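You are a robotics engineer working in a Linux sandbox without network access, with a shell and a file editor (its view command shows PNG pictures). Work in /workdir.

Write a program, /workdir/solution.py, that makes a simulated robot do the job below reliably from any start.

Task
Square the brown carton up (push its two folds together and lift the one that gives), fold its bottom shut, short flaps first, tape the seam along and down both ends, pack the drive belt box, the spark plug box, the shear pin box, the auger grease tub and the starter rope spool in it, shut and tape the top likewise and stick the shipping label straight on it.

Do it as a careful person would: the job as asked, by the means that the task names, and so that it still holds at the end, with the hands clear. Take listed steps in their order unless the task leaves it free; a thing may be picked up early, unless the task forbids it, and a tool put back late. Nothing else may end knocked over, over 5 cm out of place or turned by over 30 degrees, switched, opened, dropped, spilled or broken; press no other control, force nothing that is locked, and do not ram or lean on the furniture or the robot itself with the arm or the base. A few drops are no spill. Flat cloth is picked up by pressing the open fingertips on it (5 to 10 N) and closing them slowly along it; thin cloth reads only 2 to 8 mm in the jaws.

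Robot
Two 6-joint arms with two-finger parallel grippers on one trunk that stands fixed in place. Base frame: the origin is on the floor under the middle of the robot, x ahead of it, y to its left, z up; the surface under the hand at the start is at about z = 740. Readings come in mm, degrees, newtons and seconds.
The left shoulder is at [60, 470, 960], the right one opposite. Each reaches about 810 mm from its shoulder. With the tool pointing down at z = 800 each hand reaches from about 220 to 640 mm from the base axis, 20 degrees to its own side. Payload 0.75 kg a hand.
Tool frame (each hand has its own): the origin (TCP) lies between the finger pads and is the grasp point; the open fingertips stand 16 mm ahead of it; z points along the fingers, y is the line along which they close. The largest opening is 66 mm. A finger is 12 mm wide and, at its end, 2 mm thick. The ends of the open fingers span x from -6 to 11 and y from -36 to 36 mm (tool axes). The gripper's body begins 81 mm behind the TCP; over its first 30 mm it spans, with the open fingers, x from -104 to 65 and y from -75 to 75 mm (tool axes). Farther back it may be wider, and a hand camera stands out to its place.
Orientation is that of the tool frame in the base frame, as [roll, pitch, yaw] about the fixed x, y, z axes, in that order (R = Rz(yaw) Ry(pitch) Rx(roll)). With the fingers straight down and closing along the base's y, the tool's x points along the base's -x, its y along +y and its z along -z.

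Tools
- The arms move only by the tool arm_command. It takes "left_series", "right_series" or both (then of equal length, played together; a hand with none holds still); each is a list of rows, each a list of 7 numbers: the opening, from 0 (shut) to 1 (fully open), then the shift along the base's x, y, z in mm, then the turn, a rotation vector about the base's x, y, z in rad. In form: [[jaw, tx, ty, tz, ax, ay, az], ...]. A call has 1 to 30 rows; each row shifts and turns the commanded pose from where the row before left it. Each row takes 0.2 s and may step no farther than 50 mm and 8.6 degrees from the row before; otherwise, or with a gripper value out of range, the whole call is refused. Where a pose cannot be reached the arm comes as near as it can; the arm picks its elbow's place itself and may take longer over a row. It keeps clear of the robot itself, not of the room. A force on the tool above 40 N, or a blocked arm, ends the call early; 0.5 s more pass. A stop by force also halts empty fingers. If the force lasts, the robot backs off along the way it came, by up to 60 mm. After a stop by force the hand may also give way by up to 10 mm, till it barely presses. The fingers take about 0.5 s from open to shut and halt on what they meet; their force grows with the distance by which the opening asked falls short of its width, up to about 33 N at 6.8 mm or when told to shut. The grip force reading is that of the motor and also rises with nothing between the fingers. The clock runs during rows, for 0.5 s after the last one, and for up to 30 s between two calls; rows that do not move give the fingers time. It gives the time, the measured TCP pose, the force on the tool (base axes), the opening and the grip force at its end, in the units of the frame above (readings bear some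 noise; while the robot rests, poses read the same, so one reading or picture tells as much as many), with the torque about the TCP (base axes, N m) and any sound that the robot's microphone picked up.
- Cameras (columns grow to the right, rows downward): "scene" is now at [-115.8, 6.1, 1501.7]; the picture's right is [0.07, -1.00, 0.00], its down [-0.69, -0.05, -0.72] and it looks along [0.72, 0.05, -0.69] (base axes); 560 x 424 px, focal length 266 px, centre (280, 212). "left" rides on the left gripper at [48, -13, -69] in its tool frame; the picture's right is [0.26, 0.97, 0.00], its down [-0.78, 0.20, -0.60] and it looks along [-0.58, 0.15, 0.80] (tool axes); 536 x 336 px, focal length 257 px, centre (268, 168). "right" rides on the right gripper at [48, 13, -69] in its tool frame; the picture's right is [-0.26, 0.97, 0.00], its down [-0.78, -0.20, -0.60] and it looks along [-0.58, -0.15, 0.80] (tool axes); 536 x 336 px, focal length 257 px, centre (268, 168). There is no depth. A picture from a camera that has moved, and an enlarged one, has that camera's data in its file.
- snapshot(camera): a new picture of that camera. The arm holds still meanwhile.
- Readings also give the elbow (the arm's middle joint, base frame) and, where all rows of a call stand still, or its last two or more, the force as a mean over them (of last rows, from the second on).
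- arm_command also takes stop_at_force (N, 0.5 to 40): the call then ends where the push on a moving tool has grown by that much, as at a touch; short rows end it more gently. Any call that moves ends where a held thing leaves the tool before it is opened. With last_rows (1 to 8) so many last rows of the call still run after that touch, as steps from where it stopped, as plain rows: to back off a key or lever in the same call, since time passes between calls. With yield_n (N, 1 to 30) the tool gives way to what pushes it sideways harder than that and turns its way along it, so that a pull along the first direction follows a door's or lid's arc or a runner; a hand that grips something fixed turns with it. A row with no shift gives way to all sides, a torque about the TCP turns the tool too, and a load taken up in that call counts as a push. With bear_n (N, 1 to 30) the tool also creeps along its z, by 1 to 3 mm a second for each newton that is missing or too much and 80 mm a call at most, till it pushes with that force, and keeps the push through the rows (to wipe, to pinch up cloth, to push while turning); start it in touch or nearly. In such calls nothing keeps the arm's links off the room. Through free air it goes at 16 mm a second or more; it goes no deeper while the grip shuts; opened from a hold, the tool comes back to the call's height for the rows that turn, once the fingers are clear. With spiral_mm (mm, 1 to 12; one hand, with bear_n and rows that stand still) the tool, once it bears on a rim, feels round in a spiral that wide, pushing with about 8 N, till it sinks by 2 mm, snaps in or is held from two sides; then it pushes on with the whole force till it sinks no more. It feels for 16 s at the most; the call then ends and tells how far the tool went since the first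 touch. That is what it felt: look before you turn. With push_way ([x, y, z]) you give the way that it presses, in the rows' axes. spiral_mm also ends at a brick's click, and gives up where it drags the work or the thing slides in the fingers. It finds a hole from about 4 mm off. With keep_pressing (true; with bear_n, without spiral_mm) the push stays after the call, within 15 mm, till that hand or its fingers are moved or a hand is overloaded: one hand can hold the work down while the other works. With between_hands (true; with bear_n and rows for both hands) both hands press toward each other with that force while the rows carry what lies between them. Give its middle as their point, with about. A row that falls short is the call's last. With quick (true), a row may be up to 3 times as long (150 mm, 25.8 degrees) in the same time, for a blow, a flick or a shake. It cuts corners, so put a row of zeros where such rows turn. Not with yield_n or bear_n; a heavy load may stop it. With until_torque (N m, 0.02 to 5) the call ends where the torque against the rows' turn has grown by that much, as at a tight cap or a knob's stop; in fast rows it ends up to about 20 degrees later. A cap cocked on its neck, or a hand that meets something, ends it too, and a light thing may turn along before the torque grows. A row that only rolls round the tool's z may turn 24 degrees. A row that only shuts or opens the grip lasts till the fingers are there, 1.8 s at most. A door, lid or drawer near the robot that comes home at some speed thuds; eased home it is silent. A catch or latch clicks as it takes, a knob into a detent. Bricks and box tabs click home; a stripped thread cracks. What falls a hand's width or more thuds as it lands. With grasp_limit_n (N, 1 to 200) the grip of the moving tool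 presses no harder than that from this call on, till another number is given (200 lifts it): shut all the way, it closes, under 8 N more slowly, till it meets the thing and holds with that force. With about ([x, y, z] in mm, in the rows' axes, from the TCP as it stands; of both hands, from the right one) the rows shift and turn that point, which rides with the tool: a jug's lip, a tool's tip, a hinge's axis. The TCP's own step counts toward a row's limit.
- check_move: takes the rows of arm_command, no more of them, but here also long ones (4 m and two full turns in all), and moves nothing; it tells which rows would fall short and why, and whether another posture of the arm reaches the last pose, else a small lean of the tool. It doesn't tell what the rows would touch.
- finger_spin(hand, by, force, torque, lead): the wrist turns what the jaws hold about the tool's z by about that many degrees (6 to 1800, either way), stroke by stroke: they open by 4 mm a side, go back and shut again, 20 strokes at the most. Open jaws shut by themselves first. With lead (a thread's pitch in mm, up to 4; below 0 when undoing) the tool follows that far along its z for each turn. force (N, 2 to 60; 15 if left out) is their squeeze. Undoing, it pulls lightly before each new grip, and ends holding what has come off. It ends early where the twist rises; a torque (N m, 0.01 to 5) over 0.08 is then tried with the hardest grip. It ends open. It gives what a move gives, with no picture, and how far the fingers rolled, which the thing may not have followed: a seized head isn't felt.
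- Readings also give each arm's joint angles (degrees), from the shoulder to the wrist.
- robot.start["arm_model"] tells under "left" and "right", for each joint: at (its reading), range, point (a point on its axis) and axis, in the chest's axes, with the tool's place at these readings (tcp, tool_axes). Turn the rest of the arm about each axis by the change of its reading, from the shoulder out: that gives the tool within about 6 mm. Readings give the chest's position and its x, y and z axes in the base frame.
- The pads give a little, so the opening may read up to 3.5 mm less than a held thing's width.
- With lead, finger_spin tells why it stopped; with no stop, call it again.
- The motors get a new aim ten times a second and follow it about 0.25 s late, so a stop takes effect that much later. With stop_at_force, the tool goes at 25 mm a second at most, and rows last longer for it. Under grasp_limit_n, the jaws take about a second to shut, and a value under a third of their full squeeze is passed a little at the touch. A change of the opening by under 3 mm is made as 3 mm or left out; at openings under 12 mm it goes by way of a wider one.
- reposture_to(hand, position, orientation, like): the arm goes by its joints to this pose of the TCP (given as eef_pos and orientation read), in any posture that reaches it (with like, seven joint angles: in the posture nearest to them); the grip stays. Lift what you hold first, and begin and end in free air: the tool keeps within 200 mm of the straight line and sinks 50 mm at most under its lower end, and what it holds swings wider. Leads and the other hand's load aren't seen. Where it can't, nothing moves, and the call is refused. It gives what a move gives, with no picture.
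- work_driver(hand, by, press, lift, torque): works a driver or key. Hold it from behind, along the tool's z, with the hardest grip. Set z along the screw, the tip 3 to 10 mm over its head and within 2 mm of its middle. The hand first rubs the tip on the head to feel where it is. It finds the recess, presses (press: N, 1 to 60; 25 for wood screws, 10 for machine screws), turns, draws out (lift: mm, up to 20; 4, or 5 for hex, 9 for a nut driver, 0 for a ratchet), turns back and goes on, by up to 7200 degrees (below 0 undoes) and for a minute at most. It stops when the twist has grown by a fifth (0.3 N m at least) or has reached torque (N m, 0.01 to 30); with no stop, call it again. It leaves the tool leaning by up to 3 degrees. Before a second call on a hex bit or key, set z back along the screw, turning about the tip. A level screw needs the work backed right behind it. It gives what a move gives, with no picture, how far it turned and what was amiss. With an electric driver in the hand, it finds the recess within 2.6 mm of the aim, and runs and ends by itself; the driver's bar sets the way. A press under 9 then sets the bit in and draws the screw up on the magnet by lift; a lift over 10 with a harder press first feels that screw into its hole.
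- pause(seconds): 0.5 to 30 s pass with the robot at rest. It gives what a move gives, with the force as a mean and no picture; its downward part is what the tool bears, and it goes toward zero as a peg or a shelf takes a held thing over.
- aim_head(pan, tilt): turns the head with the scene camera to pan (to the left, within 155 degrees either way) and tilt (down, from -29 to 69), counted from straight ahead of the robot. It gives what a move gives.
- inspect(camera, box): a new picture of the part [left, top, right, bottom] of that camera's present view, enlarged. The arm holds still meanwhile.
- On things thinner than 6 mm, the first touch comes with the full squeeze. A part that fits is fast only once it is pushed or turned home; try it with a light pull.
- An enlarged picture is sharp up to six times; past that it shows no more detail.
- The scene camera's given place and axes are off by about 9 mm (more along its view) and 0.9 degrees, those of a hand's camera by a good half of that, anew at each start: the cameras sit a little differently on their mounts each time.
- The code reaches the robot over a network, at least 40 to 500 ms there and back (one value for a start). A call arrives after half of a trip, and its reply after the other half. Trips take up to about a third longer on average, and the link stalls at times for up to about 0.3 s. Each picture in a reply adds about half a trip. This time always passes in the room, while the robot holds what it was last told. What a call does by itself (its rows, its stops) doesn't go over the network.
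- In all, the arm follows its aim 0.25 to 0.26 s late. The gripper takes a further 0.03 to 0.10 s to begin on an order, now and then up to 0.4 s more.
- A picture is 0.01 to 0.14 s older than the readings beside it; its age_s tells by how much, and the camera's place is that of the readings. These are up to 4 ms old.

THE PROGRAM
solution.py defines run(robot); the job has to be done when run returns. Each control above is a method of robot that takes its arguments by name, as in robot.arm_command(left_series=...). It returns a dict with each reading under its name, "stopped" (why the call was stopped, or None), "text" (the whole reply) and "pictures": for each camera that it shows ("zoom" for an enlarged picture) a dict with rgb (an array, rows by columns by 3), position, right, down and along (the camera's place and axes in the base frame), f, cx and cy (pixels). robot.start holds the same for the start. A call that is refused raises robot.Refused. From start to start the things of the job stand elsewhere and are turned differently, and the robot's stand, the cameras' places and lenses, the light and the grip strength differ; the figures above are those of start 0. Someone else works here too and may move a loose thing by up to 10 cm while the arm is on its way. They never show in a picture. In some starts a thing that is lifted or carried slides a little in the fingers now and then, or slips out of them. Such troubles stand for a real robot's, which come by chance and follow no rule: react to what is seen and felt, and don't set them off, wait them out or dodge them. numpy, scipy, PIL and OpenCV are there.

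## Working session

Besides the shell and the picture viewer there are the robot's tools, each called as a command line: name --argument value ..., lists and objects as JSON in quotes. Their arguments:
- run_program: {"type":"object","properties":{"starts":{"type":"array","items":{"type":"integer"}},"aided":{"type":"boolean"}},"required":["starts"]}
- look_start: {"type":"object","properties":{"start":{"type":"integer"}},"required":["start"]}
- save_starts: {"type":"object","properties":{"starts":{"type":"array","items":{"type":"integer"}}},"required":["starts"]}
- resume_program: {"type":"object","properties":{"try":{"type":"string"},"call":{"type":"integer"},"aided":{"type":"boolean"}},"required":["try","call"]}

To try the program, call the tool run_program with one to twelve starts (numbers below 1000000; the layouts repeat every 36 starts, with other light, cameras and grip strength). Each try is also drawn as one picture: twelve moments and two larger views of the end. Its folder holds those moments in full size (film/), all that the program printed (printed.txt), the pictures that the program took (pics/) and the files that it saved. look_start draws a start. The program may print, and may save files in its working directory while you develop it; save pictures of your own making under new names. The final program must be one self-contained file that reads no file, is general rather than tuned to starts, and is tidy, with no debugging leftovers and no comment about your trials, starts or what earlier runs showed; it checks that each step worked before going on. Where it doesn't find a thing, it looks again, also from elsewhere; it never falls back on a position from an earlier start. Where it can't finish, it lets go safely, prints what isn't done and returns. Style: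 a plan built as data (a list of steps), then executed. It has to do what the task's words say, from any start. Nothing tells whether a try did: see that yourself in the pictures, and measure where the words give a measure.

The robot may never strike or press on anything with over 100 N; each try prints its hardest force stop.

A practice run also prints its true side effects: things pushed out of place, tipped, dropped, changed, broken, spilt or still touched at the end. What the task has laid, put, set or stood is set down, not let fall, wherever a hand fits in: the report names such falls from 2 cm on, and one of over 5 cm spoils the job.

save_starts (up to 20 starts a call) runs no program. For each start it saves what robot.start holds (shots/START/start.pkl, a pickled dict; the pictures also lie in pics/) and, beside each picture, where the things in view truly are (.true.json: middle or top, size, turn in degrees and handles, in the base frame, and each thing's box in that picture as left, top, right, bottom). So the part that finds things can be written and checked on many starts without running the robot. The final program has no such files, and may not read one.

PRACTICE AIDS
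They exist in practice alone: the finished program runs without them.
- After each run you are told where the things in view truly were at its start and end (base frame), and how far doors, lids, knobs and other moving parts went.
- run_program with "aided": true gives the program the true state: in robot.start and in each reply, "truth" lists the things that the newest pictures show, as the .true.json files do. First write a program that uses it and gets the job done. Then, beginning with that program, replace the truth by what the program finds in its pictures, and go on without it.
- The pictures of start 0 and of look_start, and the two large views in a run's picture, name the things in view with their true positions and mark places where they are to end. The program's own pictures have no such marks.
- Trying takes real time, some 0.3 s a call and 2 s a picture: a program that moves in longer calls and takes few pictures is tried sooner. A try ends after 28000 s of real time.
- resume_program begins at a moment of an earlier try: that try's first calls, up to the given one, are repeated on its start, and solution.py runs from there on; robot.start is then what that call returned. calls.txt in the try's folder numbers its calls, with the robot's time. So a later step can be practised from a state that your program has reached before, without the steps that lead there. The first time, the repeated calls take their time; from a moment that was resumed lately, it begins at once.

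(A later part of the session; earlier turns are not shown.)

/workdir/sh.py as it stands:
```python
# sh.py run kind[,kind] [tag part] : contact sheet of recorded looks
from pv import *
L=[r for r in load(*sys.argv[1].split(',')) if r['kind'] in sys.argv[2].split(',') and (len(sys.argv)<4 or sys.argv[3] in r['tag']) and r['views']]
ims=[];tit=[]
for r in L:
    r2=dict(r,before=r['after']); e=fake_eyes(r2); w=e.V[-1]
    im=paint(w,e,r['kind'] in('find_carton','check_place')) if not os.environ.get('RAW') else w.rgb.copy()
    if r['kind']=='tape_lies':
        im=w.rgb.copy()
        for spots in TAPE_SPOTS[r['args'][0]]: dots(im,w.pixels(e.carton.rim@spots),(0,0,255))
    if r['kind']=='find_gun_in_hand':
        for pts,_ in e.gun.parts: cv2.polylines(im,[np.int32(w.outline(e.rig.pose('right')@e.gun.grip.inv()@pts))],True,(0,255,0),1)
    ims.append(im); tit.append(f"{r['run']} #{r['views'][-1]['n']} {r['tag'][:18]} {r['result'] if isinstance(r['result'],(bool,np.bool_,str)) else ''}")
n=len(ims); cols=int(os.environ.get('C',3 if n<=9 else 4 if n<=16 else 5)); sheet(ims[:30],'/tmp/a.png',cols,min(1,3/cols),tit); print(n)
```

run_program --starts '[110,115,116,118]' --aided true

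```text
start 110: the program ran to its end; ended at 1165 s after 620 calls; force stops 0; side effects: none; picture: runs/095_start110/film.png
truly, at the start (base frame, mm): drive belt box middle [479.0, 335.0, 753.0], turned 58.0 degrees; brown carton inside top [239.0, 84.0, 818.0], turned -89.0 degrees; spark plug box middle [261.0, 391.0, 752.0], turned 124.0 degrees; shear pin box middle [370.0, 271.0, 754.0], turned 32.0 degrees; auger grease tub middle [611.0, 334.0, 758.0], turned -3.0 degrees; starter rope spool middle [494.0, 72.0, 755.0], turned -51.0 degrees; shipping label middle [514.0, -250.0, 815.0], turned -78.0 degrees; red tape gun middle [498.0, -438.0, 769.0], turned 16.0 degrees; brown carton left top flap middle [368.0, 122.0, 748.0], turned to 0.0 degrees (shut 90.0, open 0.0); brown carton left wall middle [283.0, 120.0, 748.0], turned to 2.0 degrees (shut 90.0, open 0.0); label feeder middle [539.0, -245.0, 777.0], turned -78.0 degrees; brown carton left bottom flap middle [199.0, 119.0, 748.0], turned to 0.0 degrees (shut 90.0, open 0.0)
truly, at the end (base frame, mm): brown carton middle [343.0, -141.0, 792.0], turned 148.0 degrees; starter rope spool middle [303.0, -67.0, 762.0], turned -165.0 degrees; shipping label middle [365.0, -96.0, 845.0], turned -122.0 degrees; red tape gun middle [511.0, -439.0, 769.0], turned 14.0 degrees; label feeder middle [539.0, -245.0, 777.0], turned -78.0 degrees; brown carton front top flap middle [363.0, -109.0, 843.0], turned to 90.2 degrees (shut 90.0, open 0.0); brown carton left top flap middle [445.0, -115.0, 839.0], turned to 89.9 degrees (shut 90.0, open 0.0); brown carton left wall middle [478.0, -134.0, 792.0], turned to 89.1 degrees (shut 90.0, open 0.0)
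truly, parts that move: brown carton left top flap turns from 90 (shut) to 0 (open) degrees: 0 at the start, 0 to 140.2 on the way, 89.9 at the end; brown carton left wall turns from 90 (shut) to 0 (open) degrees: 2 at the start, 2 to 135 on the way, 89.1 at the end; brown carton left bottom flap turns from 90 (shut) to 0 (open) degrees: 0 at the start, 0 to 142.2 on the way, 89.7 at the end; brown carton back top flap turns from 90 (shut) to 0 (open) degrees: 0 at the start, -37.1 to 90.3 on the way, 90.3 at the end; brown carton back wall turns from 90 (shut) to 0 (open) degrees: 178 at the start, 45 to 178 on the way, 90.9 at the end; brown carton back bottom flap turns from 90 (shut) to 0 (open) degrees: 0 at the start, -36.5 to 90.4 on the way, 90 at the end; brown carton front top flap turns from 90 (shut) to 0 (open) degrees: 0 at the start, -37.1 to 90.3 on the way, 90.2 at the end; brown carton right top flap turns from 90 (shut) to 0 (open) degrees: -0 at the start, -1.3 to 141 on the way, 89.9 at the end
Trouble as I pack the drive belt box: the drive belt box seems to have been moved.
Trouble as I pack the spark plug box: the spark plug box seems to have been moved.
ALL DONE

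start 115: the program ran to its end; ended at 1276 s after 691 calls; force stops 0; side effects: none; picture: runs/095_start115/film.png
truly, at the start (base frame, mm): brown carton middle [361.0, -49.0, 742.0], turned -94.0 degrees; drive belt box middle [575.0, -54.0, 753.0], turned -91.0 degrees; brown carton inside top [317.0, -46.0, 818.0], turned -94.0 degrees; spark plug box middle [276.0, 212.0, 752.0], turned 24.0 degrees; shear pin box middle [568.0, 87.0, 754.0], turned -40.0 degrees; auger grease tub middle [379.0, 324.0, 758.0], turned 127.0 degrees; starter rope spool middle [500.0, 297.0, 755.0], turned 39.0 degrees; shipping label middle [517.0, -362.0, 815.0], turned -72.0 degrees; brown carton back wall middle [351.0, -199.0, 751.0], turned to 178.0 degrees (shut 90.0, open 0.0); brown carton back bottom flap middle [262.0, -193.0, 751.0], turned to 0.0 degrees (shut 90.0, open 0.0); brown carton back top flap middle [439.0, -205.0, 751.0], turned to 0.0 degrees (shut 90.0, open 0.0); brown carton front bottom flap middle [272.0, -43.0, 742.0], turned to 0.0 degrees (shut 90.0, open 0.0); brown carton left wall middle [363.0, -14.0, 748.0], turned to 2.0 degrees (shut 90.0, open 0.0); brown carton left bottom flap middle [279.0, -8.0, 748.0], turned to 0.0 degrees (shut 90.0, open 0.0); brown carton front top flap middle [450.0, -55.0, 742.0], turned to 0.0 degrees (shut 90.0, open 0.0); brown carton left top flap middle [448.0, -20.0, 748.0], turned to 0.0 degrees (shut 90.0, open 0.0)
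truly, at the end (base frame, mm): brown carton middle [348.0, -136.0, 792.0], turned 147.0 degrees; starter rope spool middle [310.0, -65.0, 762.0], turned 32.0 degrees; shipping label middle [372.0, -95.0, 845.0], turned 57.0 degrees; red tape gun middle [389.0, -519.0, 769.0], turned 0.0 degrees; label feeder middle [542.0, -354.0, 777.0], turned -72.0 degrees; brown carton front top flap middle [368.0, -104.0, 843.0], turned to 90.2 degrees (shut 90.0, open 0.0); brown carton left top flap middle [450.0, -111.0, 839.0], turned to 89.9 degrees (shut 90.0, open 0.0); brown carton left wall middle [483.0, -131.0, 792.0], turned to 89.2 degrees (shut 90.0, open 0.0)
truly, parts that move: brown carton back wall turns from 90 (shut) to 0 (open) degrees: 178 at the start, 45 to 178 on the way, 90.8 at the end; brown carton back bottom flap turns from 90 (shut) to 0 (open) degrees: 0 at the start, -39.5 to 90.4 on the way, 90 at the end; brown carton back top flap turns from 90 (shut) to 0 (open) degrees: 0 at the start, -38.4 to 90.3 on the way, 90.2 at the end; brown carton front bottom flap turns from 90 (shut) to 0 (open) degrees: 0 at the start, -39.9 to 90.3 on the way, 90 at the end; brown carton left wall turns from 90 (shut) to 0 (open) degrees: 2 at the start, 2 to 135 on the way, 89.2 at the end; brown carton left bottom flap turns from 90 (shut) to 0 (open) degrees: 0 at the start, 0 to 144.5 on the way, 89.7 at the end; brown carton front top flap turns from 90 (shut) to 0 (open) degrees: 0 at the start, -38.1 to 90.3 on the way, 90.2 at the end; brown carton left top flap turns from 90 (shut) to 0 (open) degrees: 0 at the start, 0 to 140.8 on the way, 89.9 at the end
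Trouble as I make room for the carton: the drive belt box seems to have been moved.
Trouble as I slide the carton into reach to finish taping its bottom: the hands cannot get there.
Trouble as I pack the spark plug box: the spark plug box seems to have been moved.
ALL DONE

start 116: the program ran to its end; ended at 1318 s after 612 calls; force stops 1, the hardest at 49 N; side effects: none; picture: runs/095_start116/film.png
truly, at the start (base frame, mm): drive belt box middle [281.0, 197.0, 753.0], turned -164.0 degrees; brown carton inside top [394.0, -95.0, 818.0], turned -110.0 degrees; spark plug box middle [449.0, 177.0, 752.0], turned 99.0 degrees; shear pin box middle [620.0, 128.0, 754.0], turned -89.0 degrees; auger grease tub middle [283.0, 70.0, 758.0], turned 80.0 degrees; starter rope spool middle [526.0, 68.0, 755.0], turned -173.0 degrees; shipping label middle [612.0, -409.0, 815.0], turned -101.0 degrees; brown carton back wall middle [384.0, -251.0, 751.0], turned to 178.0 degrees (shut 90.0, open 0.0); brown carton back bottom flap middle [301.0, -221.0, 751.0], turned to 0.0 degrees (shut 90.0, open 0.0); brown carton back top flap middle [468.0, -282.0, 751.0], turned to 0.0 degrees (shut 90.0, open 0.0); brown carton front bottom flap middle [352.0, -80.0, 742.0], turned to 0.0 degrees (shut 90.0, open 0.0); brown carton left wall middle [447.0, -77.0, 748.0], turned to 2.0 degrees (shut 90.0, open 0.0); brown carton left bottom flap middle [368.0, -48.0, 748.0], turned to 0.0 degrees (shut 90.0, open 0.0); brown carton front top flap middle [519.0, -141.0, 742.0], turned to 0.0 degrees (shut 90.0, open 0.0); brown carton left top flap middle [527.0, -106.0, 748.0], turned to 0.0 degrees (shut 90.0, open 0.0); red tape gun middle [371.0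, -525.0, 769.0], turned 0.0 degrees
truly, at the end (base frame, mm): brown carton middle [351.0, -138.0, 792.0], turned 148.0 degrees; starter rope spool middle [311.0, -63.0, 762.0], turned 46.0 degrees; shipping label middle [374.0, -99.0, 845.0], turned 59.0 degrees; red tape gun middle [374.0, -525.0, 769.0], turned 1.0 degrees; label feeder middle [638.0, -414.0, 777.0], turned -101.0 degrees; brown carton front top flap middle [371.0, -105.0, 843.0], turned to 90.2 degrees (shut 90.0, open 0.0); brown carton left top flap middle [453.0, -111.0, 839.0], turned to 89.9 degrees (shut 90.0, open 0.0); brown carton left wall middle [486.0, -130.0, 792.0], turned to 89.2 degrees (shut 90.0, open 0.0)
truly, parts that move: brown carton back wall turns from 90 (shut) to 0 (open) degrees: 178 at the start, 45 to 178 on the way, 90.8 at the end; brown carton back bottom flap turns from 90 (shut) to 0 (open) degrees: 0 at the start, -37.5 to 90.3 on the way, 90 at the end; brown carton back top flap turns from 90 (shut) to 0 (open) degrees: 0 at the start, -40.2 to 90.3 on the way, 90.2 at the end; brown carton front bottom flap turns from 90 (shut) to 0 (open) degrees: 0 at the start, -39.4 to 90.3 on the way, 90 at the end; brown carton left wall turns from 90 (shut) to 0 (open) degrees: 2 at the start, 2 to 135 on the way, 89.2 at the end; brown carton left bottom flap turns from 90 (shut) to 0 (open) degrees: 0 at the start, 0 to 145.2 on the way, 89.7 at the end; brown carton front top flap turns from 90 (shut) to 0 (open) degrees: 0 at the start, -38.2 to 90.3 on the way, 90.2 at the end; brown carton left top flap turns from 90 (shut) to 0 (open) degrees: 0 at the start, 0 to 140.9 on the way, 89.9 at the end
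Trouble as I pack the drive belt box: a move ended early: stopped in row 1 (left hand): the force on the tool passed its limit at 49 N (the readings are from after the stop); the commanded pose is now the measured one.
ALL DONE

start 118: the program ran to its end; ended at 1380 s after 652 calls; force stops 0; side effects: none; picture: runs/095_start118/film.png
truly, at the start (base frame, mm): brown carton middle [421.0, 40.0, 742.0], turned -72.0 degrees; drive belt box middle [286.0, 427.0, 753.0], turned -60.0 degrees; brown carton inside top [378.0, 26.0, 818.0], turned -72.0 degrees; spark plug box middle [242.0, 303.0, 752.0], turned 118.0 degrees; shear pin box middle [465.0, 245.0, 754.0], turned -165.0 degrees; auger grease tub middle [404.0, 352.0, 758.0], turned -16.0 degrees; starter rope spool middle [565.0, 238.0, 755.0], turned -55.0 degrees; shipping label middle [571.0, -275.0, 815.0], turned -98.0 degrees; brown carton back bottom flap middle [381.0, -130.0, 751.0], turned to 0.0 degrees (shut 90.0, open 0.0); brown carton front bottom flap middle [336.0, 13.0, 742.0], turned to 0.0 degrees (shut 90.0, open 0.0); brown carton left bottom flap middle [329.0, 48.0, 748.0], turned to 0.0 degrees (shut 90.0, open 0.0); brown carton back wall middle [466.0, -103.0, 751.0], turned to 178.0 degrees (shut 90.0, open 0.0); brown carton left wall middle [410.0, 73.0, 748.0], turned to 2.0 degrees (shut 90.0, open 0.0); brown carton back top flap middle [551.0, -76.0, 751.0], turned to 0.0 degrees (shut 90.0, open 0.0); brown carton front top flap middle [506.0, 67.0, 742.0], turned to 0.0 degrees (shut 90.0, open 0.0); brown carton left top flap middle [491.0, 99.0, 748.0], turned to 0.0 degrees (shut 90.0, open 0.0)
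truly, at the end (base frame, mm): brown carton middle [351.0, -140.0, 792.0], turned 150.0 degrees; starter rope spool middle [311.0, -65.0, 762.0], turned -70.0 degrees; shipping label middle [402.0, -46.0, 845.0], turned -121.0 degrees; red tape gun middle [432.0, -433.0, 769.0], turned -16.0 degrees; brown carton front top flap middle [370.0, -107.0, 843.0], turned to 90.1 degrees (shut 90.0, open 0.0); label feeder middle [597.0, -278.0, 777.0], turned -98.0 degrees; brown carton left top flap middle [452.0, -109.0, 839.0], turned to 90.0 degrees (shut 90.0, open 0.0); brown carton left wall middle [485.0, -128.0, 792.0], turned to 88.7 degrees (shut 90.0, open 0.0)
truly, parts that move: brown carton back bottom flap turns from 90 (shut) to 0 (open) degrees: 0 at the start, -35.3 to 90.3 on the way, 90 at the end; brown carton front bottom flap turns from 90 (shut) to 0 (open) degrees: 0 at the start, -39.7 to 90.3 on the way, 90 at the end; brown carton left bottom flap turns from 90 (shut) to 0 (open) degrees: 0 at the start, 0 to 142.8 on the way, 89.7 at the end; brown carton back wall turns from 90 (shut) to 0 (open) degrees: 178 at the start, 45 to 178 on the way, 91.3 at the end; brown carton left wall turns from 90 (shut) to 0 (open) degrees: 2 at the start, 2 to 135 on the way, 88.7 at the end; brown carton back top flap turns from 90 (shut) to 0 (open) degrees: 0 at the start, -36.6 to 90.3 on the way, 90.3 at the end; brown carton front top flap turns from 90 (shut) to 0 (open) degrees: 0 at the start, -36.7 to 90.3 on the way, 90.1 at the end; brown carton left top flap turns from 90 (shut) to 0 (open) degrees: 0 at the start, -1.5 to 141.4 on the way, 90 at the end
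Trouble as I make room for the carton: the spark plug box seems to have been moved.
Trouble as I slide the carton into reach to finish taping its bottom: the hands cannot get there.
Trouble as I draw back: a move ended early: stopped in row 15 (right hand): the held thing left the tool; the commanded pose is now the measured one.
Trouble as I slide the carton into reach to finish taping its bottom: the hands cannot get there.
Trouble as I pack the starter rope spool: there is no way to pack the starter rope spool.
ALL DONE
```

```bash
cd /workdir; python3 sh.py 095_start110,095_start115,095_start116,095_start118 find_label; grep -n "find_label" runs/095_start*/log.txt | cut -c1-210
```

```text
8
runs/095_start110/log.txt:606:   find_label_in_hand #588 0.1s  [-59.    0.5   0. ] skew 0.4999999999999989
runs/095_start110/log.txt:616:   find_label #598 0.1s  5 27 3 0 true {'name': 'shipping label', 'centre': [365.0, -96.0, 846.0], 'size': [76.0, 114.0, 0.0], 'yaw': -122.0, 'tilt': 2, 'foot_top_z': [844.0, 847.0
runs/095_start110/log.txt:639:   find_label #620 0.1s  4 27 3 0 true {'name': 'shipping label', 'centre': [365.0, -96.0, 845.0], 'size': [76.0, 114.0, 0.0], 'yaw': -122.0, 'tilt': 0, 'foot_top_z': [844.0, 845.0
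runs/095_start115/log.txt:686:   find_label_in_hand #660 0.0s  [-57.2  -0.7   0. ] skew -12.000000000000002
runs/095_start115/log.txt:696:   find_label #670 0.0s  1 29 3 0 true {'name': 'shipping label', 'centre': [372.0, -95.0, 846.0], 'size': [76.0, 114.0, 0.0], 'yaw': 57.0, 'tilt': 2, 'foot_top_z': [845.0, 847.0]}
runs/095_start115/log.txt:718:   find_label #691 0.1s  0 29 3 0 true {'name': 'shipping label', 'centre': [372.0, -95.0, 845.0], 'size': [76.0, 114.0, 0.0], 'yaw': 57.0, 'tilt': 0, 'foot_top_z': [844.0, 845.0]}
runs/095_start116/log.txt:595:   find_label_in_hand #579 0.1s  [-57.2   5.3  -0. ] skew -11.999999999999993
runs/095_start116/log.txt:605:   find_label #589 0.1s  1 32 3 1 true {'name': 'shipping label', 'centre': [374.0, -99.0, 846.0], 'size': [76.0, 114.0, 0.0], 'yaw': 59.0, 'tilt': 1, 'foot_top_z': [845.0, 847.0]}
runs/095_start116/log.txt:629:   find_label #612 0.1s  1 32 3 1 true {'name': 'shipping label', 'centre': [374.0, -99.0, 845.0], 'size': [76.0, 114.0, 0.0], 'yaw': 59.0, 'tilt': 0, 'foot_top_z': [845.0, 845.0]}
runs/095_start118/log.txt:634:   find_label_in_hand #621 0.1s  [-58.1  -2.8  -0. ] skew 13.499999999999996
runs/095_start118/log.txt:643:   find_label #631 0.1s  1 -30 3 0 true {'name': 'shipping label', 'centre': [402.0, -46.0, 845.0], 'size': [76.0, 114.0, 0.0], 'yaw': -121.0, 'tilt': 0, 'foot_top_z': [845.0, 845.
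runs/095_start118/log.txt:665:   find_label #652 0.1s  1 -31 3 -1 true {'name': 'shipping label', 'centre': [402.0, -46.0, 845.0], 'size': [76.0, 114.0, 0.0], 'yaw': -121.0, 'tilt': 0, 'foot_top_z': [844.0, 845
```

View /tmp/a.png

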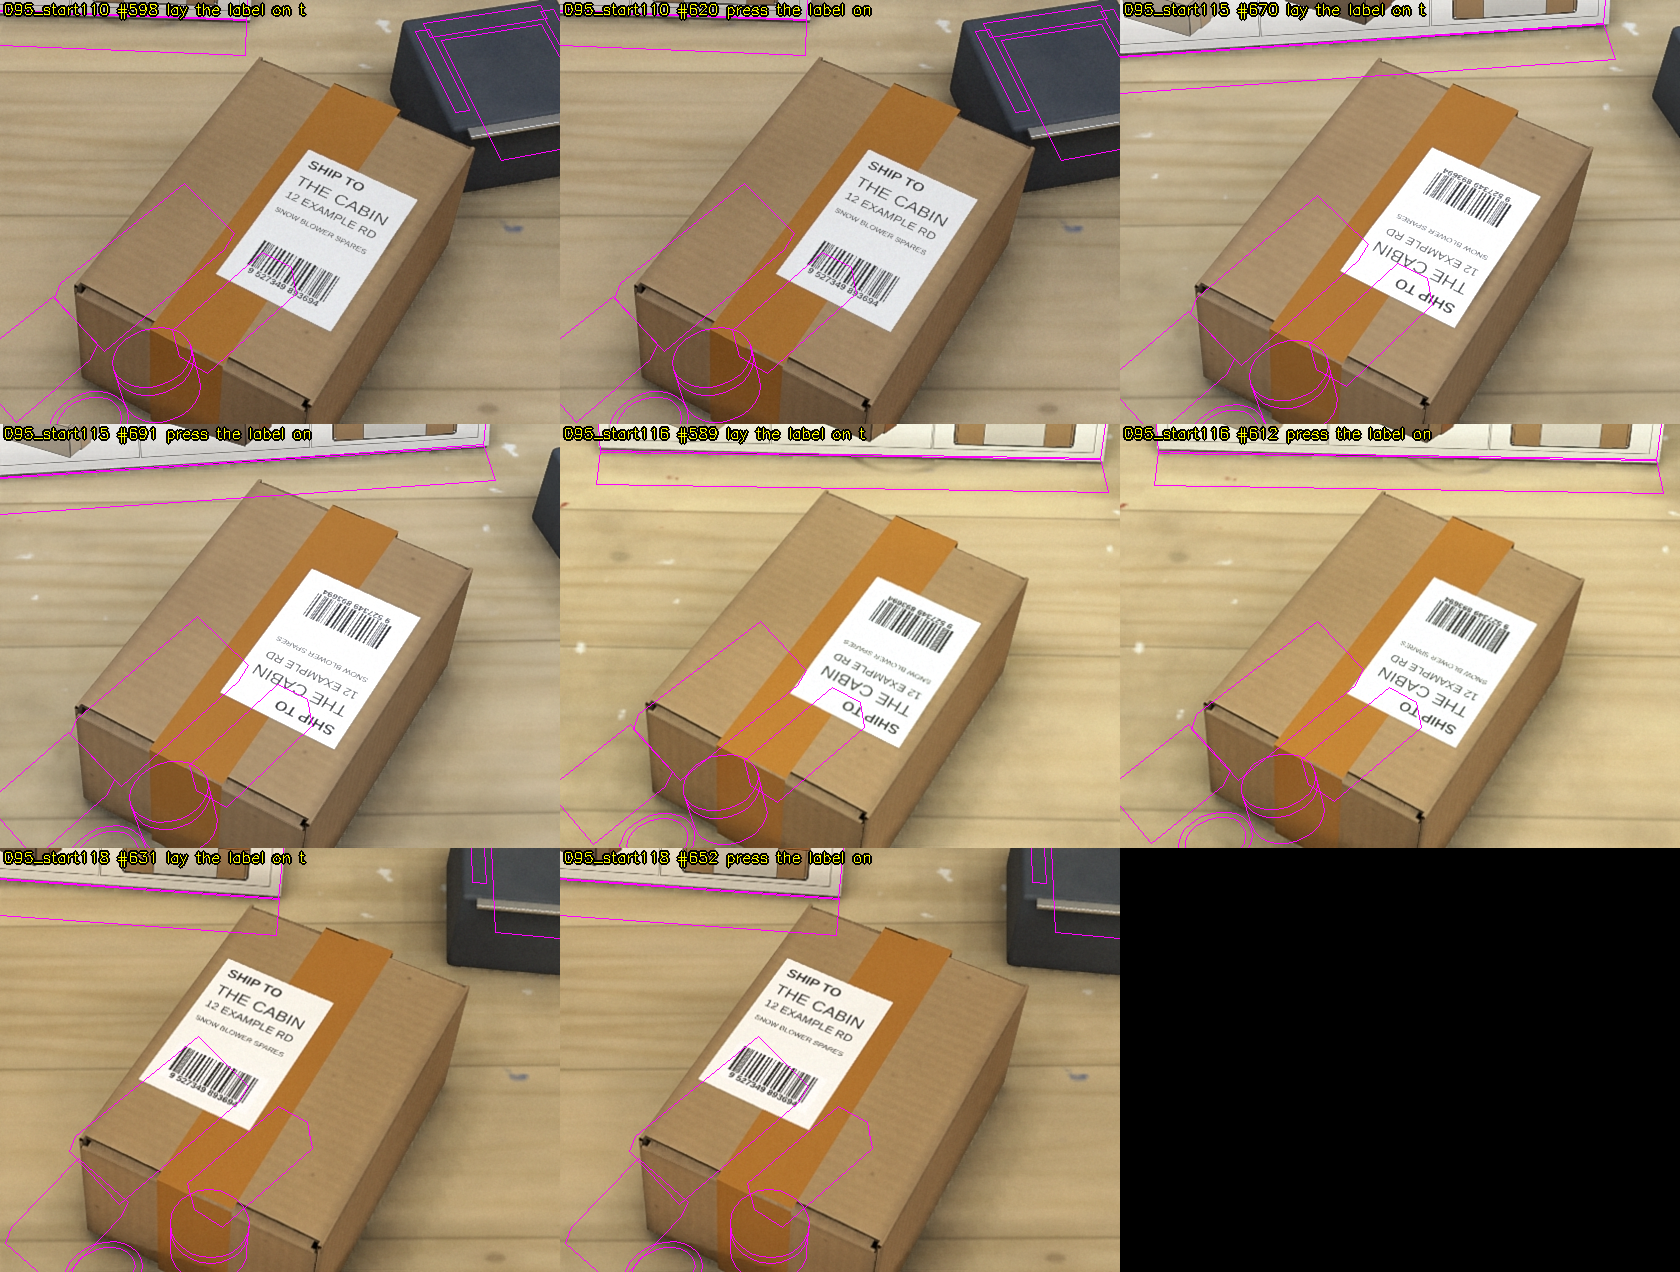

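```bash
cd /workdir; for s in 115 118; do awk '/== .* slide the carton into reach to finish taping its bottom/{p=1} /== .* tape the bottom to the other/{p=0} p' runs/095_start$s/log.txt | grep -v "   find #" | cut -c1-175; echo; done
```

```text
== 14 slide the carton into reach to finish taping its bottom #293 t508 real 900
  #294 |l 342 264 900 e 0 3 -1 F 0 -1 3 w66 || 344 104 917 m127 t87 up1.00 fl [90. 90. nan 90.] far [-0. nan nan -0.] 
  #295 |l 341 261 903 e -1 0 2 F 0 1 -4 w66 
   check_place #296 0.3s  Carton  
  #297 |l 338 231 851 e 0 -1 0 F 2 0 2 w66 
  #298 |l 335 27 850 e 0 2 -2 F -2 5 2 w66 || 388 -70 917 m147 t87 up1.00 fl [90. 90. nan 90.] far [-0. nan nan -0.] 
  #299 |l 318 76 901 e 2 -1 0 F 3 -3 -3 w66 
  #300 |l 356 442 1027 e -1 -2 2 F 0 0 -3 w66 || 387 -70 917 m147 t87 up1.00 fl [nan 90. 90. nan] far [nan  1.  0. nan] 
   find_carton #301 0.7s  q 0.62 386 -72 916 m146 t88 up1.00 fl [90. 90. 90. 90.] | expected 392 -62 916 m155 t89 up1.00 fl [90. 90. 90. 90.] | true 387 -70 917 m147 t87 up1.0
PRINT Trouble as I slide the carton into reach to finish taping its bottom: the hands cannot get there.
   find_carton #302 0.6s  q 0.62 386 -72 916 m146 t88 up1.00 fl [90. 90. 90. 90.] | expected 386 -72 916 m146 t88 up1.00 fl [90. 90. 90. 90.] | true 387 -70 917 m147 t87 up1.0
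  #303 |r 405 -537 990 e 4 -1 1 F -5 1 -6 w22 || 387 -70 917 m147 t87 up1.00 fl [nan 90. 90. nan] far [nan nan nan nan] 
  #304 |r 332 -534 818 e 1 3 0 F 1 1 2 w22 || 387 -70 917 m147 t87 up1.00 fl [nan 90. 90. nan] far [nan  1.  0. nan] 
  #305 |r 319 -538 753 e -1 -1 0 F 1 0 2 w22 || 387 -70 917 m147 t87 up1.00 fl [nan nan nan nan] far [nan  1.  0. nan] 
  #306 |r 319 -537 752 e 0 0 -1 F 2 -1 3 w50 
  #307 |r 320 -536 861 e 0 1 -2 F 0 0 -4 w50 || 387 -70 917 m147 t87 up1.00 fl [nan 90. 90. nan] far [nan  1.  0. nan] 
  #308 |r 358 -445 1025 e 2 -1 1 F 1 0 -3 w50 
  #313 |l 332 75 895 e 0 -1 -7 F 1 -2 1 w66 |r 438 -219 901 e -1 1 -1 F -4 -2 1 w66 || 387 -70 917 m147 t87 up1.00 fl [90. 90. 90. 90.] far [-0. nan  0. nan] 
  #314 |l 333 76 901 e 0 0 0 F 0 1 -3 w66 
   check_place #315 0.2s  Carton  
  #316 |l 338 48 851 e 0 1 0 F -3 2 2 w66 |r 432 -191 852 e -1 0 0 F 2 0 2 w66 || 388 -70 917 m147 t87 up1.00 fl [90. 90. 90. nan] far [-0. nan  0. nan] 
  #317 |l 335 27 852 e 0 2 0 F 2 -1 -3 w66 |r 455 -156 852 e 6 -7 1 F -4 -6 1 w66 || 397 -62 917 m157 t87 up1.00 fl [90. 90. 90. nan] far [-0. nan  0. nan] 
  #318 |l 317 75 903 e 0 -2 1 F 4 -3 -2 w66 |r 462 -193 901 e -5 8 0 F 0 0 -3 w66 || 394 -60 917 m156 t87 up1.00 fl [90. 90. 90. 90.] far [nan nan  0. nan] 
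  #319 |r 355 -445 1024 e -2 -1 0 F 5 1 1 w66 |l 356 443 1027 e 0 -1 3 F 0 0 -2 w66 || 394 -60 917 m156 t87 up1.00 fl [90. 90. 90. nan] far [nan  1. nan nan] 
   find_carton #320 0.7s  q 0.62 393 -62 916 m156 t88 up1.00 fl [90. 90. 90. 90.] | expected 392 -62 916 m155 t88 up1.00 fl [90. 90. 90. 90.] | true 394 -60 917 m156 t87 up1.0

== 14 slide the carton into reach to finish taping its bottom #244 t493 real 861
  #245 |l 342 265 902 e -1 0 1 F 1 0 2 w66 || 343 103 917 m127 t87 up1.00 fl [90. 90. nan 90.] far [-0. nan nan  1.] 
   check_place #246 0.3s  Carton  
  #247 |l 338 234 853 e -1 -1 1 F 2 1 3 w66 
  #248 |l 334 26 849 e -1 1 -2 F -2 5 1 w66 || 384 -76 917 m147 t87 up1.00 fl [90. 90. nan 90.] far [-0. nan nan  0.] 
  #249 |l 317 78 902 e 1 2 0 F 2 -4 -3 w66 || 385 -77 917 m147 t87 up1.00 fl [90. 90. nan 90.] far [-0. nan nan  0.] 
  #250 |l 358 440 1025 e 1 -4 1 F 2 0 -3 w66 || 384 -77 917 m147 t87 up1.00 fl [nan 90. 90. 90.] far [nan  0. nan nan] 
   find_carton #251 0.7s  q 0.59 387 -73 917 m147 t88 up1.00 fl [90. 90. 90. 90.] | expected 392 -62 917 m155 t89 up1.00 fl [90. 90. 90. 90.] | true 384 -77 917 m147 t87 up1.0
PRINT Trouble as I slide the carton into reach to finish taping its bottom: the hands cannot get there.
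   find_carton #252 0.6s  q 0.59 387 -73 917 m146 t88 up1.00 fl [90. 90. 90. 90.] | expected 387 -73 917 m147 t88 up1.00 fl [90. 90. 90. 90.] | true 384 -77 917 m147 t87 up1.0
  #253 |r 456 -428 987 e 1 2 -2 F -6 0 -6 w22 || 384 -77 917 m147 t87 up1.00 fl [nan 90. 90. nan] far [nan  0.  0. nan] 
   !! clock: 525.5 stopped in row 15 (right hand): the held thing left the tool; the commanded pose is now the measured one
  #254 |r 396 -425 840 e 10 0 22 F 1 0 3 w0 
PRINT Trouble as I draw back: a move ended early: stopped in row 15 (right hand): the held thing left the tool; the commanded pose is now the measured one.
PRINT Trouble as I slide the carton into reach to finish taping its bottom: the hands cannot get there.
  #255 |r 394 -427 928 e -2 -1 -2 F 0 1 -4 w0 
  #256 |r 358 -444 1025 e 2 0 1 F 0 1 -4 w0 
   find_carton #257 0.6s  q 0.59 387 -73 917 m146 t88 up1.00 fl [90. 90. 90. 90.] | expected 387 -73 917 m146 t88 up1.00 fl [90. 90. 90. 90.] | true 384 -77 917 m147 t87 up1.0
  #261 |l 331 74 896 e -2 -1 -6 F -2 4 0 w66 |r 440 -222 899 e -1 -1 -3 F -6 -3 0 w66 || 384 -77 917 m147 t87 up1.00 fl [90. 90. 90. 90.] far [-0. nan  0. nan] 
  #262 |l 332 75 899 e -1 0 -3 F 3 -5 0 w66 
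   check_place #263 0.2s  Carton  
  #264 |l 339 47 853 e 0 1 1 F -3 4 1 w66 |r 435 -191 854 e 0 1 3 F 1 0 2 w66 || 384 -77 917 m147 t87 up1.00 fl [90. nan 90. 90.] far [-0. nan  0. nan] 
  #265 |r 435 -192 851 e 0 0 -1 F 2 1 2 w66 
  #266 |l 334 27 849 e -1 2 -2 F 2 -2 0 w66 |r 454 -156 851 e 5 -7 -1 F -3 -6 1 w66 || 392 -66 917 m157 t87 up1.00 fl [90. nan 90. 90.] far [-0. nan  0. nan] 
  #267 |l 319 77 903 e 3 1 1 F 3 -5 -1 w66 |r 462 -195 903 e -6 6 1 F 0 0 -3 w66 || 389 -64 917 m156 t87 up1.00 fl [90. 90. 90. 90.] far [nan nan  0. nan] 
  #268 |l 358 442 1020 e 2 -2 -4 F 4 -1 1 w66 |r 355 -445 1025 e -1 -1 1 F 4 1 0 w66 || 389 -64 917 m156 t87 up1.00 fl [90. 90. 90. nan] far [nan  0. nan nan] 
   find_carton #269 0.6s  q 0.60 391 -60 917 m156 t88 up1.00 fl [90. 90. 90. 90.] | expected 392 -62 917 m155 t88 up1.00 fl [90. 90. 90. 90.] | true 389 -64 917 m156 t87 up1.0
```

```bash
cd /workdir; awk '/== .* pack the drive/{p=1} /== .* pack the spark/{p=0} p' runs/095_start116/log.txt | cut -c1-175; awk '/== .* pack the starter/{p=1} /== .* fold the short top/{p=0} p' runs/095_start118/log.txt | cut -c1-175
```

```text
== 20 pack the drive belt box #346 t757 real 1306
   find #347 0.1s  q 0.97 drive belt box 426 547 753 11 err 0 1 0 0 
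  #348 |l 432 545 827 e -1 -3 2 F -5 -2 0 w66 || none 
  #349 |l 433 548 823 e 1 0 -1 F -6 -1 1 w66 
   check_place #350 0.1s  Good drive belt box 426 547 753 11 err 0 1 0 0 
  #351 |l 433 550 785 e 0 2 1 F 2 -1 2 w66 
  #352 |l 430 549 764 e 6 2 14 F -1 3 34 w66 
   !! clock: 767.1 stopped in row 1 (left hand): the force on the tool passed its limit at 49 N (the readings are from after the stop); the commanded pose is now the measured 
  #353 |l 430 549 765 e 6 2 15 F -3 -1 9 w66 
PRINT Trouble as I pack the drive belt box: a move ended early: stopped in row 1 (left hand): the force on the tool passed its limit at 49 N (the readings are from after the s
  #354 |l 438 551 850 e -2 0 -4 F -2 0 -3 w66 
  #355 |l 357 444 1023 e 1 0 -1 F 5 0 2 w66 
   find_carton #356 1.2s  q 0.73 341 12 844 m136 t92 up1.00 fl [  0. -18.  -2. -20.] | expected 341 12 844 m136 t92 up1.00 fl [  0. -18.  -2. -20.] | true 345 11 843 m136 t93 
   find #359 0.4s  q -0.52 -1.00 0.93 tape gun 512 -575 769 0 err -4 -3 0 -1 
   find #359 0.2s  q 0.17 -1.00 1.02 label 609 -409 815 -11 err -3 0 0 0 
   find #359 0.0s  q 0.93 -1.00 -1.00 drive belt box 394 514 753 8 err 1 1 0 0 
   find #359 0.0s  q 0.87 -1.00 -1.00 spark plug box 593 548 752 10 err 2 2 0 2 
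   find #359 0.0s  q 0.89 -1.00 -1.00 shear pin box 290 523 754 11 err 0 2 0 1 
   find #359 0.0s  q 0.60 -1.00 -1.00 auger grease tub 468 459 758 0 err -2 1 0 0 
   find #359 0.1s  q 0.89 -1.00 -1.00 starter rope spool 359 429 755 0 err -3 -1 0 0 
   find #360 0.1s  q 0.95 drive belt box 393 514 753 8 err 0 1 0 0 
  #361 |l 400 514 827 e 1 -1 3 F -6 -1 1 w66 || 345 11 843 m136 t93 up1.00 fl [ nan -19.   0. -20.] far [nan nan nan nan] 
   check_place #362 0.0s  Good drive belt box 393 514 753 8 err 0 1 0 0 
  #363 |l 401 514 785 e 0 0 0 F 1 1 1 w66 
  #364 |l 391 513 750 e 0 0 -1 F 2 0 2 w66 || 344 10 843 m136 t93 up1.00 fl [ nan -19.   0.  nan] far [nan nan nan nan] 
  #365 |l 391 513 749 e 0 0 0 F 0 0 6 w46 
  #366 |l 391 514 803 e 0 0 -2 F -1 0 -4 w46 || 345 11 843 m136 t93 up1.00 fl [ nan -19.   0. -20.] far [nan nan nan nan] 
  #368 |l 394 9 954 e 0 2 3 F -3 7 -2 w46 || 345 11 843 m136 t93 up1.00 fl [ nan -19.   0. -20.] far [nan 90. 90. 90.] 
  #369 |l 395 7 947 e 1 0 -4 F 2 -2 2 w46 
  #370 |l 393 7 948 e -1 0 -3 F 3 -6 -1 w46 
  #371 |l 396 5 955 e 2 -2 4 F -1 1 -4 w46 
  #372 |l 393 7 952 e -1 0 1 F 4 -8 1 w46 
  #373 |l 394 9 780 e 0 2 0 F -1 -2 1 w46 
  #374 |l 393 5 765 e -1 -2 -1 F -4 7 1 w46 
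  #375 |l 393 5 765 e 0 -1 0 F 2 -2 0 w58 
  #376 |l 395 8 952 e 0 1 2 F 0 1 -3 w58 
  #377 |l 357 443 1024 e 0 -1 0 F 5 0 2 w58 || none 
   find_carton #378 1.3s  q 0.68 342 13 844 m136 t92 up1.00 fl [  0. -18.  -2. -18.] | expected 341 12 844 m136 t92 up1.00 fl [  0. -18.  -2. -20.] | true 345 11 843 m136 t93 
   shows_in_carton #379 0.1s  True drive belt box 393 8 768 136 err -4 1 8 0
== 24 pack the starter rope spool #465 t960 real 1652
   find #466 0.1s  q 0.92 starter rope spool 424 452 755 0 err -4 2 0 0 
PRINT Trouble as I pack the starter rope spool: there is no way to pack the starter rope spool.
   find_carton #467 1.4s  q 0.63 346 2 844 m142 t92 up1.00 fl [  0. -15.  -2. -18.] | expected 346 2 844 m142 t92 up1.00 fl [  0.   4.  -2. -18.]
   find #470 0.4s  q -1.00 -0.03 0.90 tape gun 549 -512 769 -15 err 8 7 0 2 
   find #470 0.3s  q -1.00 1.02 1.01 label 574 -270 815 -8 err 3 5 0 0 
   find #470 0.1s  q 0.85 -1.00 -1.00 starter rope spool 423 450 755 0 err -5 0 0 0 
  #471 |l 261 73 946 e 4 1 1 F -3 5 -1 w50 || 345 -1 843 m142 t93 up1.00 fl [ -1. -18.  -1. -18.] far [nan 90. nan 90.] 
  #472 |l 256 70 946 e -1 -1 1 F 1 -3 1 w50 
   check_place #473 0.2s  Carton  
  #474 |l 256 71 885 e -2 0 0 F 1 -1 2 w50 || 345 -1 843 m142 t93 up1.00 fl [ -1. -18.  nan -18.] far [90. 90. nan 90.] 
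  #475 |l 256 71 884 e 0 0 -1 F -1 2 1 w2 || 344 -1 843 m141 t93 up1.00 fl [ -1. -18.  nan -18.] far [90. 90. nan 90.] 
  #476 |l 266 86 884 e 2 1 -1 F 4 -6 -1 w2 || 348 7 843 m136 t93 up1.00 fl [ -0. -18.  nan -18.] far [90. 90. nan 90.] 
  #477 |l 265 86 884 e 1 1 -1 F 4 -6 -3 w2 || 347 7 843 m136 t93 up1.00 fl [  0. -18.  nan -18.] far [90. 90. nan 90.] 
  #478 |l 263 85 885 e -2 -1 1 F 2 -4 -1 w30 || 346 7 843 m136 t93 up1.00 fl [  0. -18.  nan -18.] far [90. 90. nan 90.] 
  #479 |l 266 85 947 e 1 0 2 F 1 1 -4 w30 || 346 7 843 m136 t93 up1.00 fl [  0. -18.  -1. -18.] far [90. nan nan 90.] 
  #480 |l 356 441 1024 e 0 -3 0 F 5 -1 2 w30 || 346 7 843 m136 t93 up1.00 fl [  0. -18.  -1. -18.] far [nan nan nan nan] 
   find_carton #481 1.7s  q 0.65 347 11 844 m136 t92 up1.00 fl [  2. -16.  -3. -18.] | expected 345 8 844 m136 t92 up1.00 fl [  0. -15.  -2. -18.] | true 346 7 843 m136 t93 up
   find #482 0.1s  q 0.92 starter rope spool 424 452 755 0 err -4 2 0 0 
  #483 |l 430 453 825 e -3 2 1 F -6 1 0 w66 
  #484 |l 435 452 823 e 2 1 -1 F -6 0 0 w66 
   check_place #485 0.1s  Good starter rope spool 424 452 755 0 err -4 2 0 0 
  #486 |l 434 453 784 e 0 1 0 F 2 1 2 w66 || 346 7 843 m136 t93 up1.00 fl [ nan -18.  -1. -18.] far [nan nan nan 90.] 
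  #487 |l 422 451 750 e 0 -1 -1 F 1 0 3 w66 
  #488 |l 421 450 749 e 0 0 -1 F 0 0 7 w43 
  #489 |l 424 452 808 e 2 1 1 F -1 -1 -3 w43 
  #490 |l 271 38 949 e 1 -1 -3 F -5 8 -2 w43 || 346 7 843 m136 t93 up1.00 fl [ nan -18.  -1. -18.] far [nan 90. 90. 90.] 
  #491 |l 270 40 949 e 0 1 -2 F 5 -8 -1 w43 
  #492 |l 269 38 954 e 0 0 3 F 2 -4 -1 w43 
  #493 |l 270 38 954 e 0 -1 2 F -1 3 0 w43 
  #494 |l 269 39 950 e -1 0 -2 F -4 7 -2 w43 
  #495 |l 268 42 782 e -1 4 0 F 1 -1 1 w43 
  #496 |l 273 37 768 e 3 -1 2 F -4 8 4 w43 || 345 6 843 m136 t93 up1.00 fl [ nan -18.  -1. -18.] far [nan 90. 90. 90.] 
  #497 |l 273 37 768 e 0 -1 0 F -4 9 5 w58 || 346 6 843 m136 t93 up1.00 fl [ nan -19.  -1. -18.] far [nan 90. 90. 90.] 
  #498 |l 267 39 953 e -2 1 1 F -1 1 -3 w58 || 346 7 843 m137 t93 up1.00 fl [ nan -18.  -1. -18.] far [nan 90. 90. 90.] 
  #499 |l 355 443 1022 e -2 -1 -2 F 5 -1 1 w58 || 346 7 843 m136 t93 up1.00 fl [ nan -18.  -1. -18.] far [nan nan nan nan] 
   find_carton #500 1.1s  q 0.67 347 11 844 m137 t92 up1.00 fl [  2. -16.  -3. -18.] | expected 347 11 844 m136 t92 up1.00 fl [  2. -16.  -3. -18.] | true 346 7 843 m137 t93 u
   shows_in_carton #501 0.1s  True starter rope spool 271 38 770 -44 err -2 6 7 0
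```

```bash
cd /workdir; ls; wc -l s2/*; cat mk.sh; cat ed.py
```

```text
_e.py
b.sh
cal0.py
cal1.py
cal2.py
cal3.py
cal4.py
dbg.py
dbgp.py
ed.py
fr.py
fr2.py
fr3.py
gt.py
jh.py
lay.py
lg.sh
lk.py
lt.py
mk.sh
mock.py
mock2.py
mockall.sh
mont.py
old
ortho.py
pics
pv.py
rep.py
rs.py
runs
s2
s2_bak_084
s2_bak_087
s2_bak_089
s2_bak_095
s2_bak_1400
sc1.py
scan2.py
scan3.py
scan4.py
scan5.py
scan6.py
scan7.py
scan_label.py
scan_start.py
scan_tape.py
scanp.py
sh.py
shots
show.sh
showm.sh
solution.py
src
st.py
st2.py
stand.py
start0
sv.py
t1.py
t2.py
t3.py
t4.py
t5.py
t6.py
t7.py
t8.py
t9.py
t_cal.py
t_goods.py
tb.py
tq.py
tq2.py
truth
v
vw.py
x_crease.py
x_far.py
x_gun.py
x_label.py
x_look.py
x_probe.py
x_sq.py
x_time.py
   275 s2/a_kin.py
   284 s2/b_rig.py
   396 s2/c_sight.py
   208 s2/d_things.py
    78 s2/e_eyes.py
   203 s2/f_find.py
   722 s2/g_job.py
    88 s2/h_plan.py
   167 s2/z_dev.py
  2421 total
#!/bin/bash
# [R=run dir prefix] mk.sh "dict(...)" : development build;  mk.sh final
cd /workdir
if [ "$1" = final ]; then cat s2/[a-h]_*.py > solution.py; else
{ cat s2/[a-h]_*.py; echo; echo "OPT = ${1:-dict()}"; cat s2/z_dev.py; [ -n "$X" ] && cat $X
if [ -n "$R" ]; then python3 -c "
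import base64,zlib,glob
print('STATES =',repr(base64.b64encode(zlib.compress(open(glob.glob('runs/$R*/states.pkl')[0],'rb').read()))))"; fi; } > ${O:-solution.py}; fi
python3 -c "import ast;ast.parse(open('${O:-solution.py}').read())"
def sub(f,a,b):
    f=f if '/' in f or f.endswith('.py') else __import__('glob').glob(f'/workdir/s2/{f}_*.py')[0]
    s=open(f).read(); assert s.count(a)==1,(f,a,s.count(a)); open(f,'w').write(s.replace(a,b))
```

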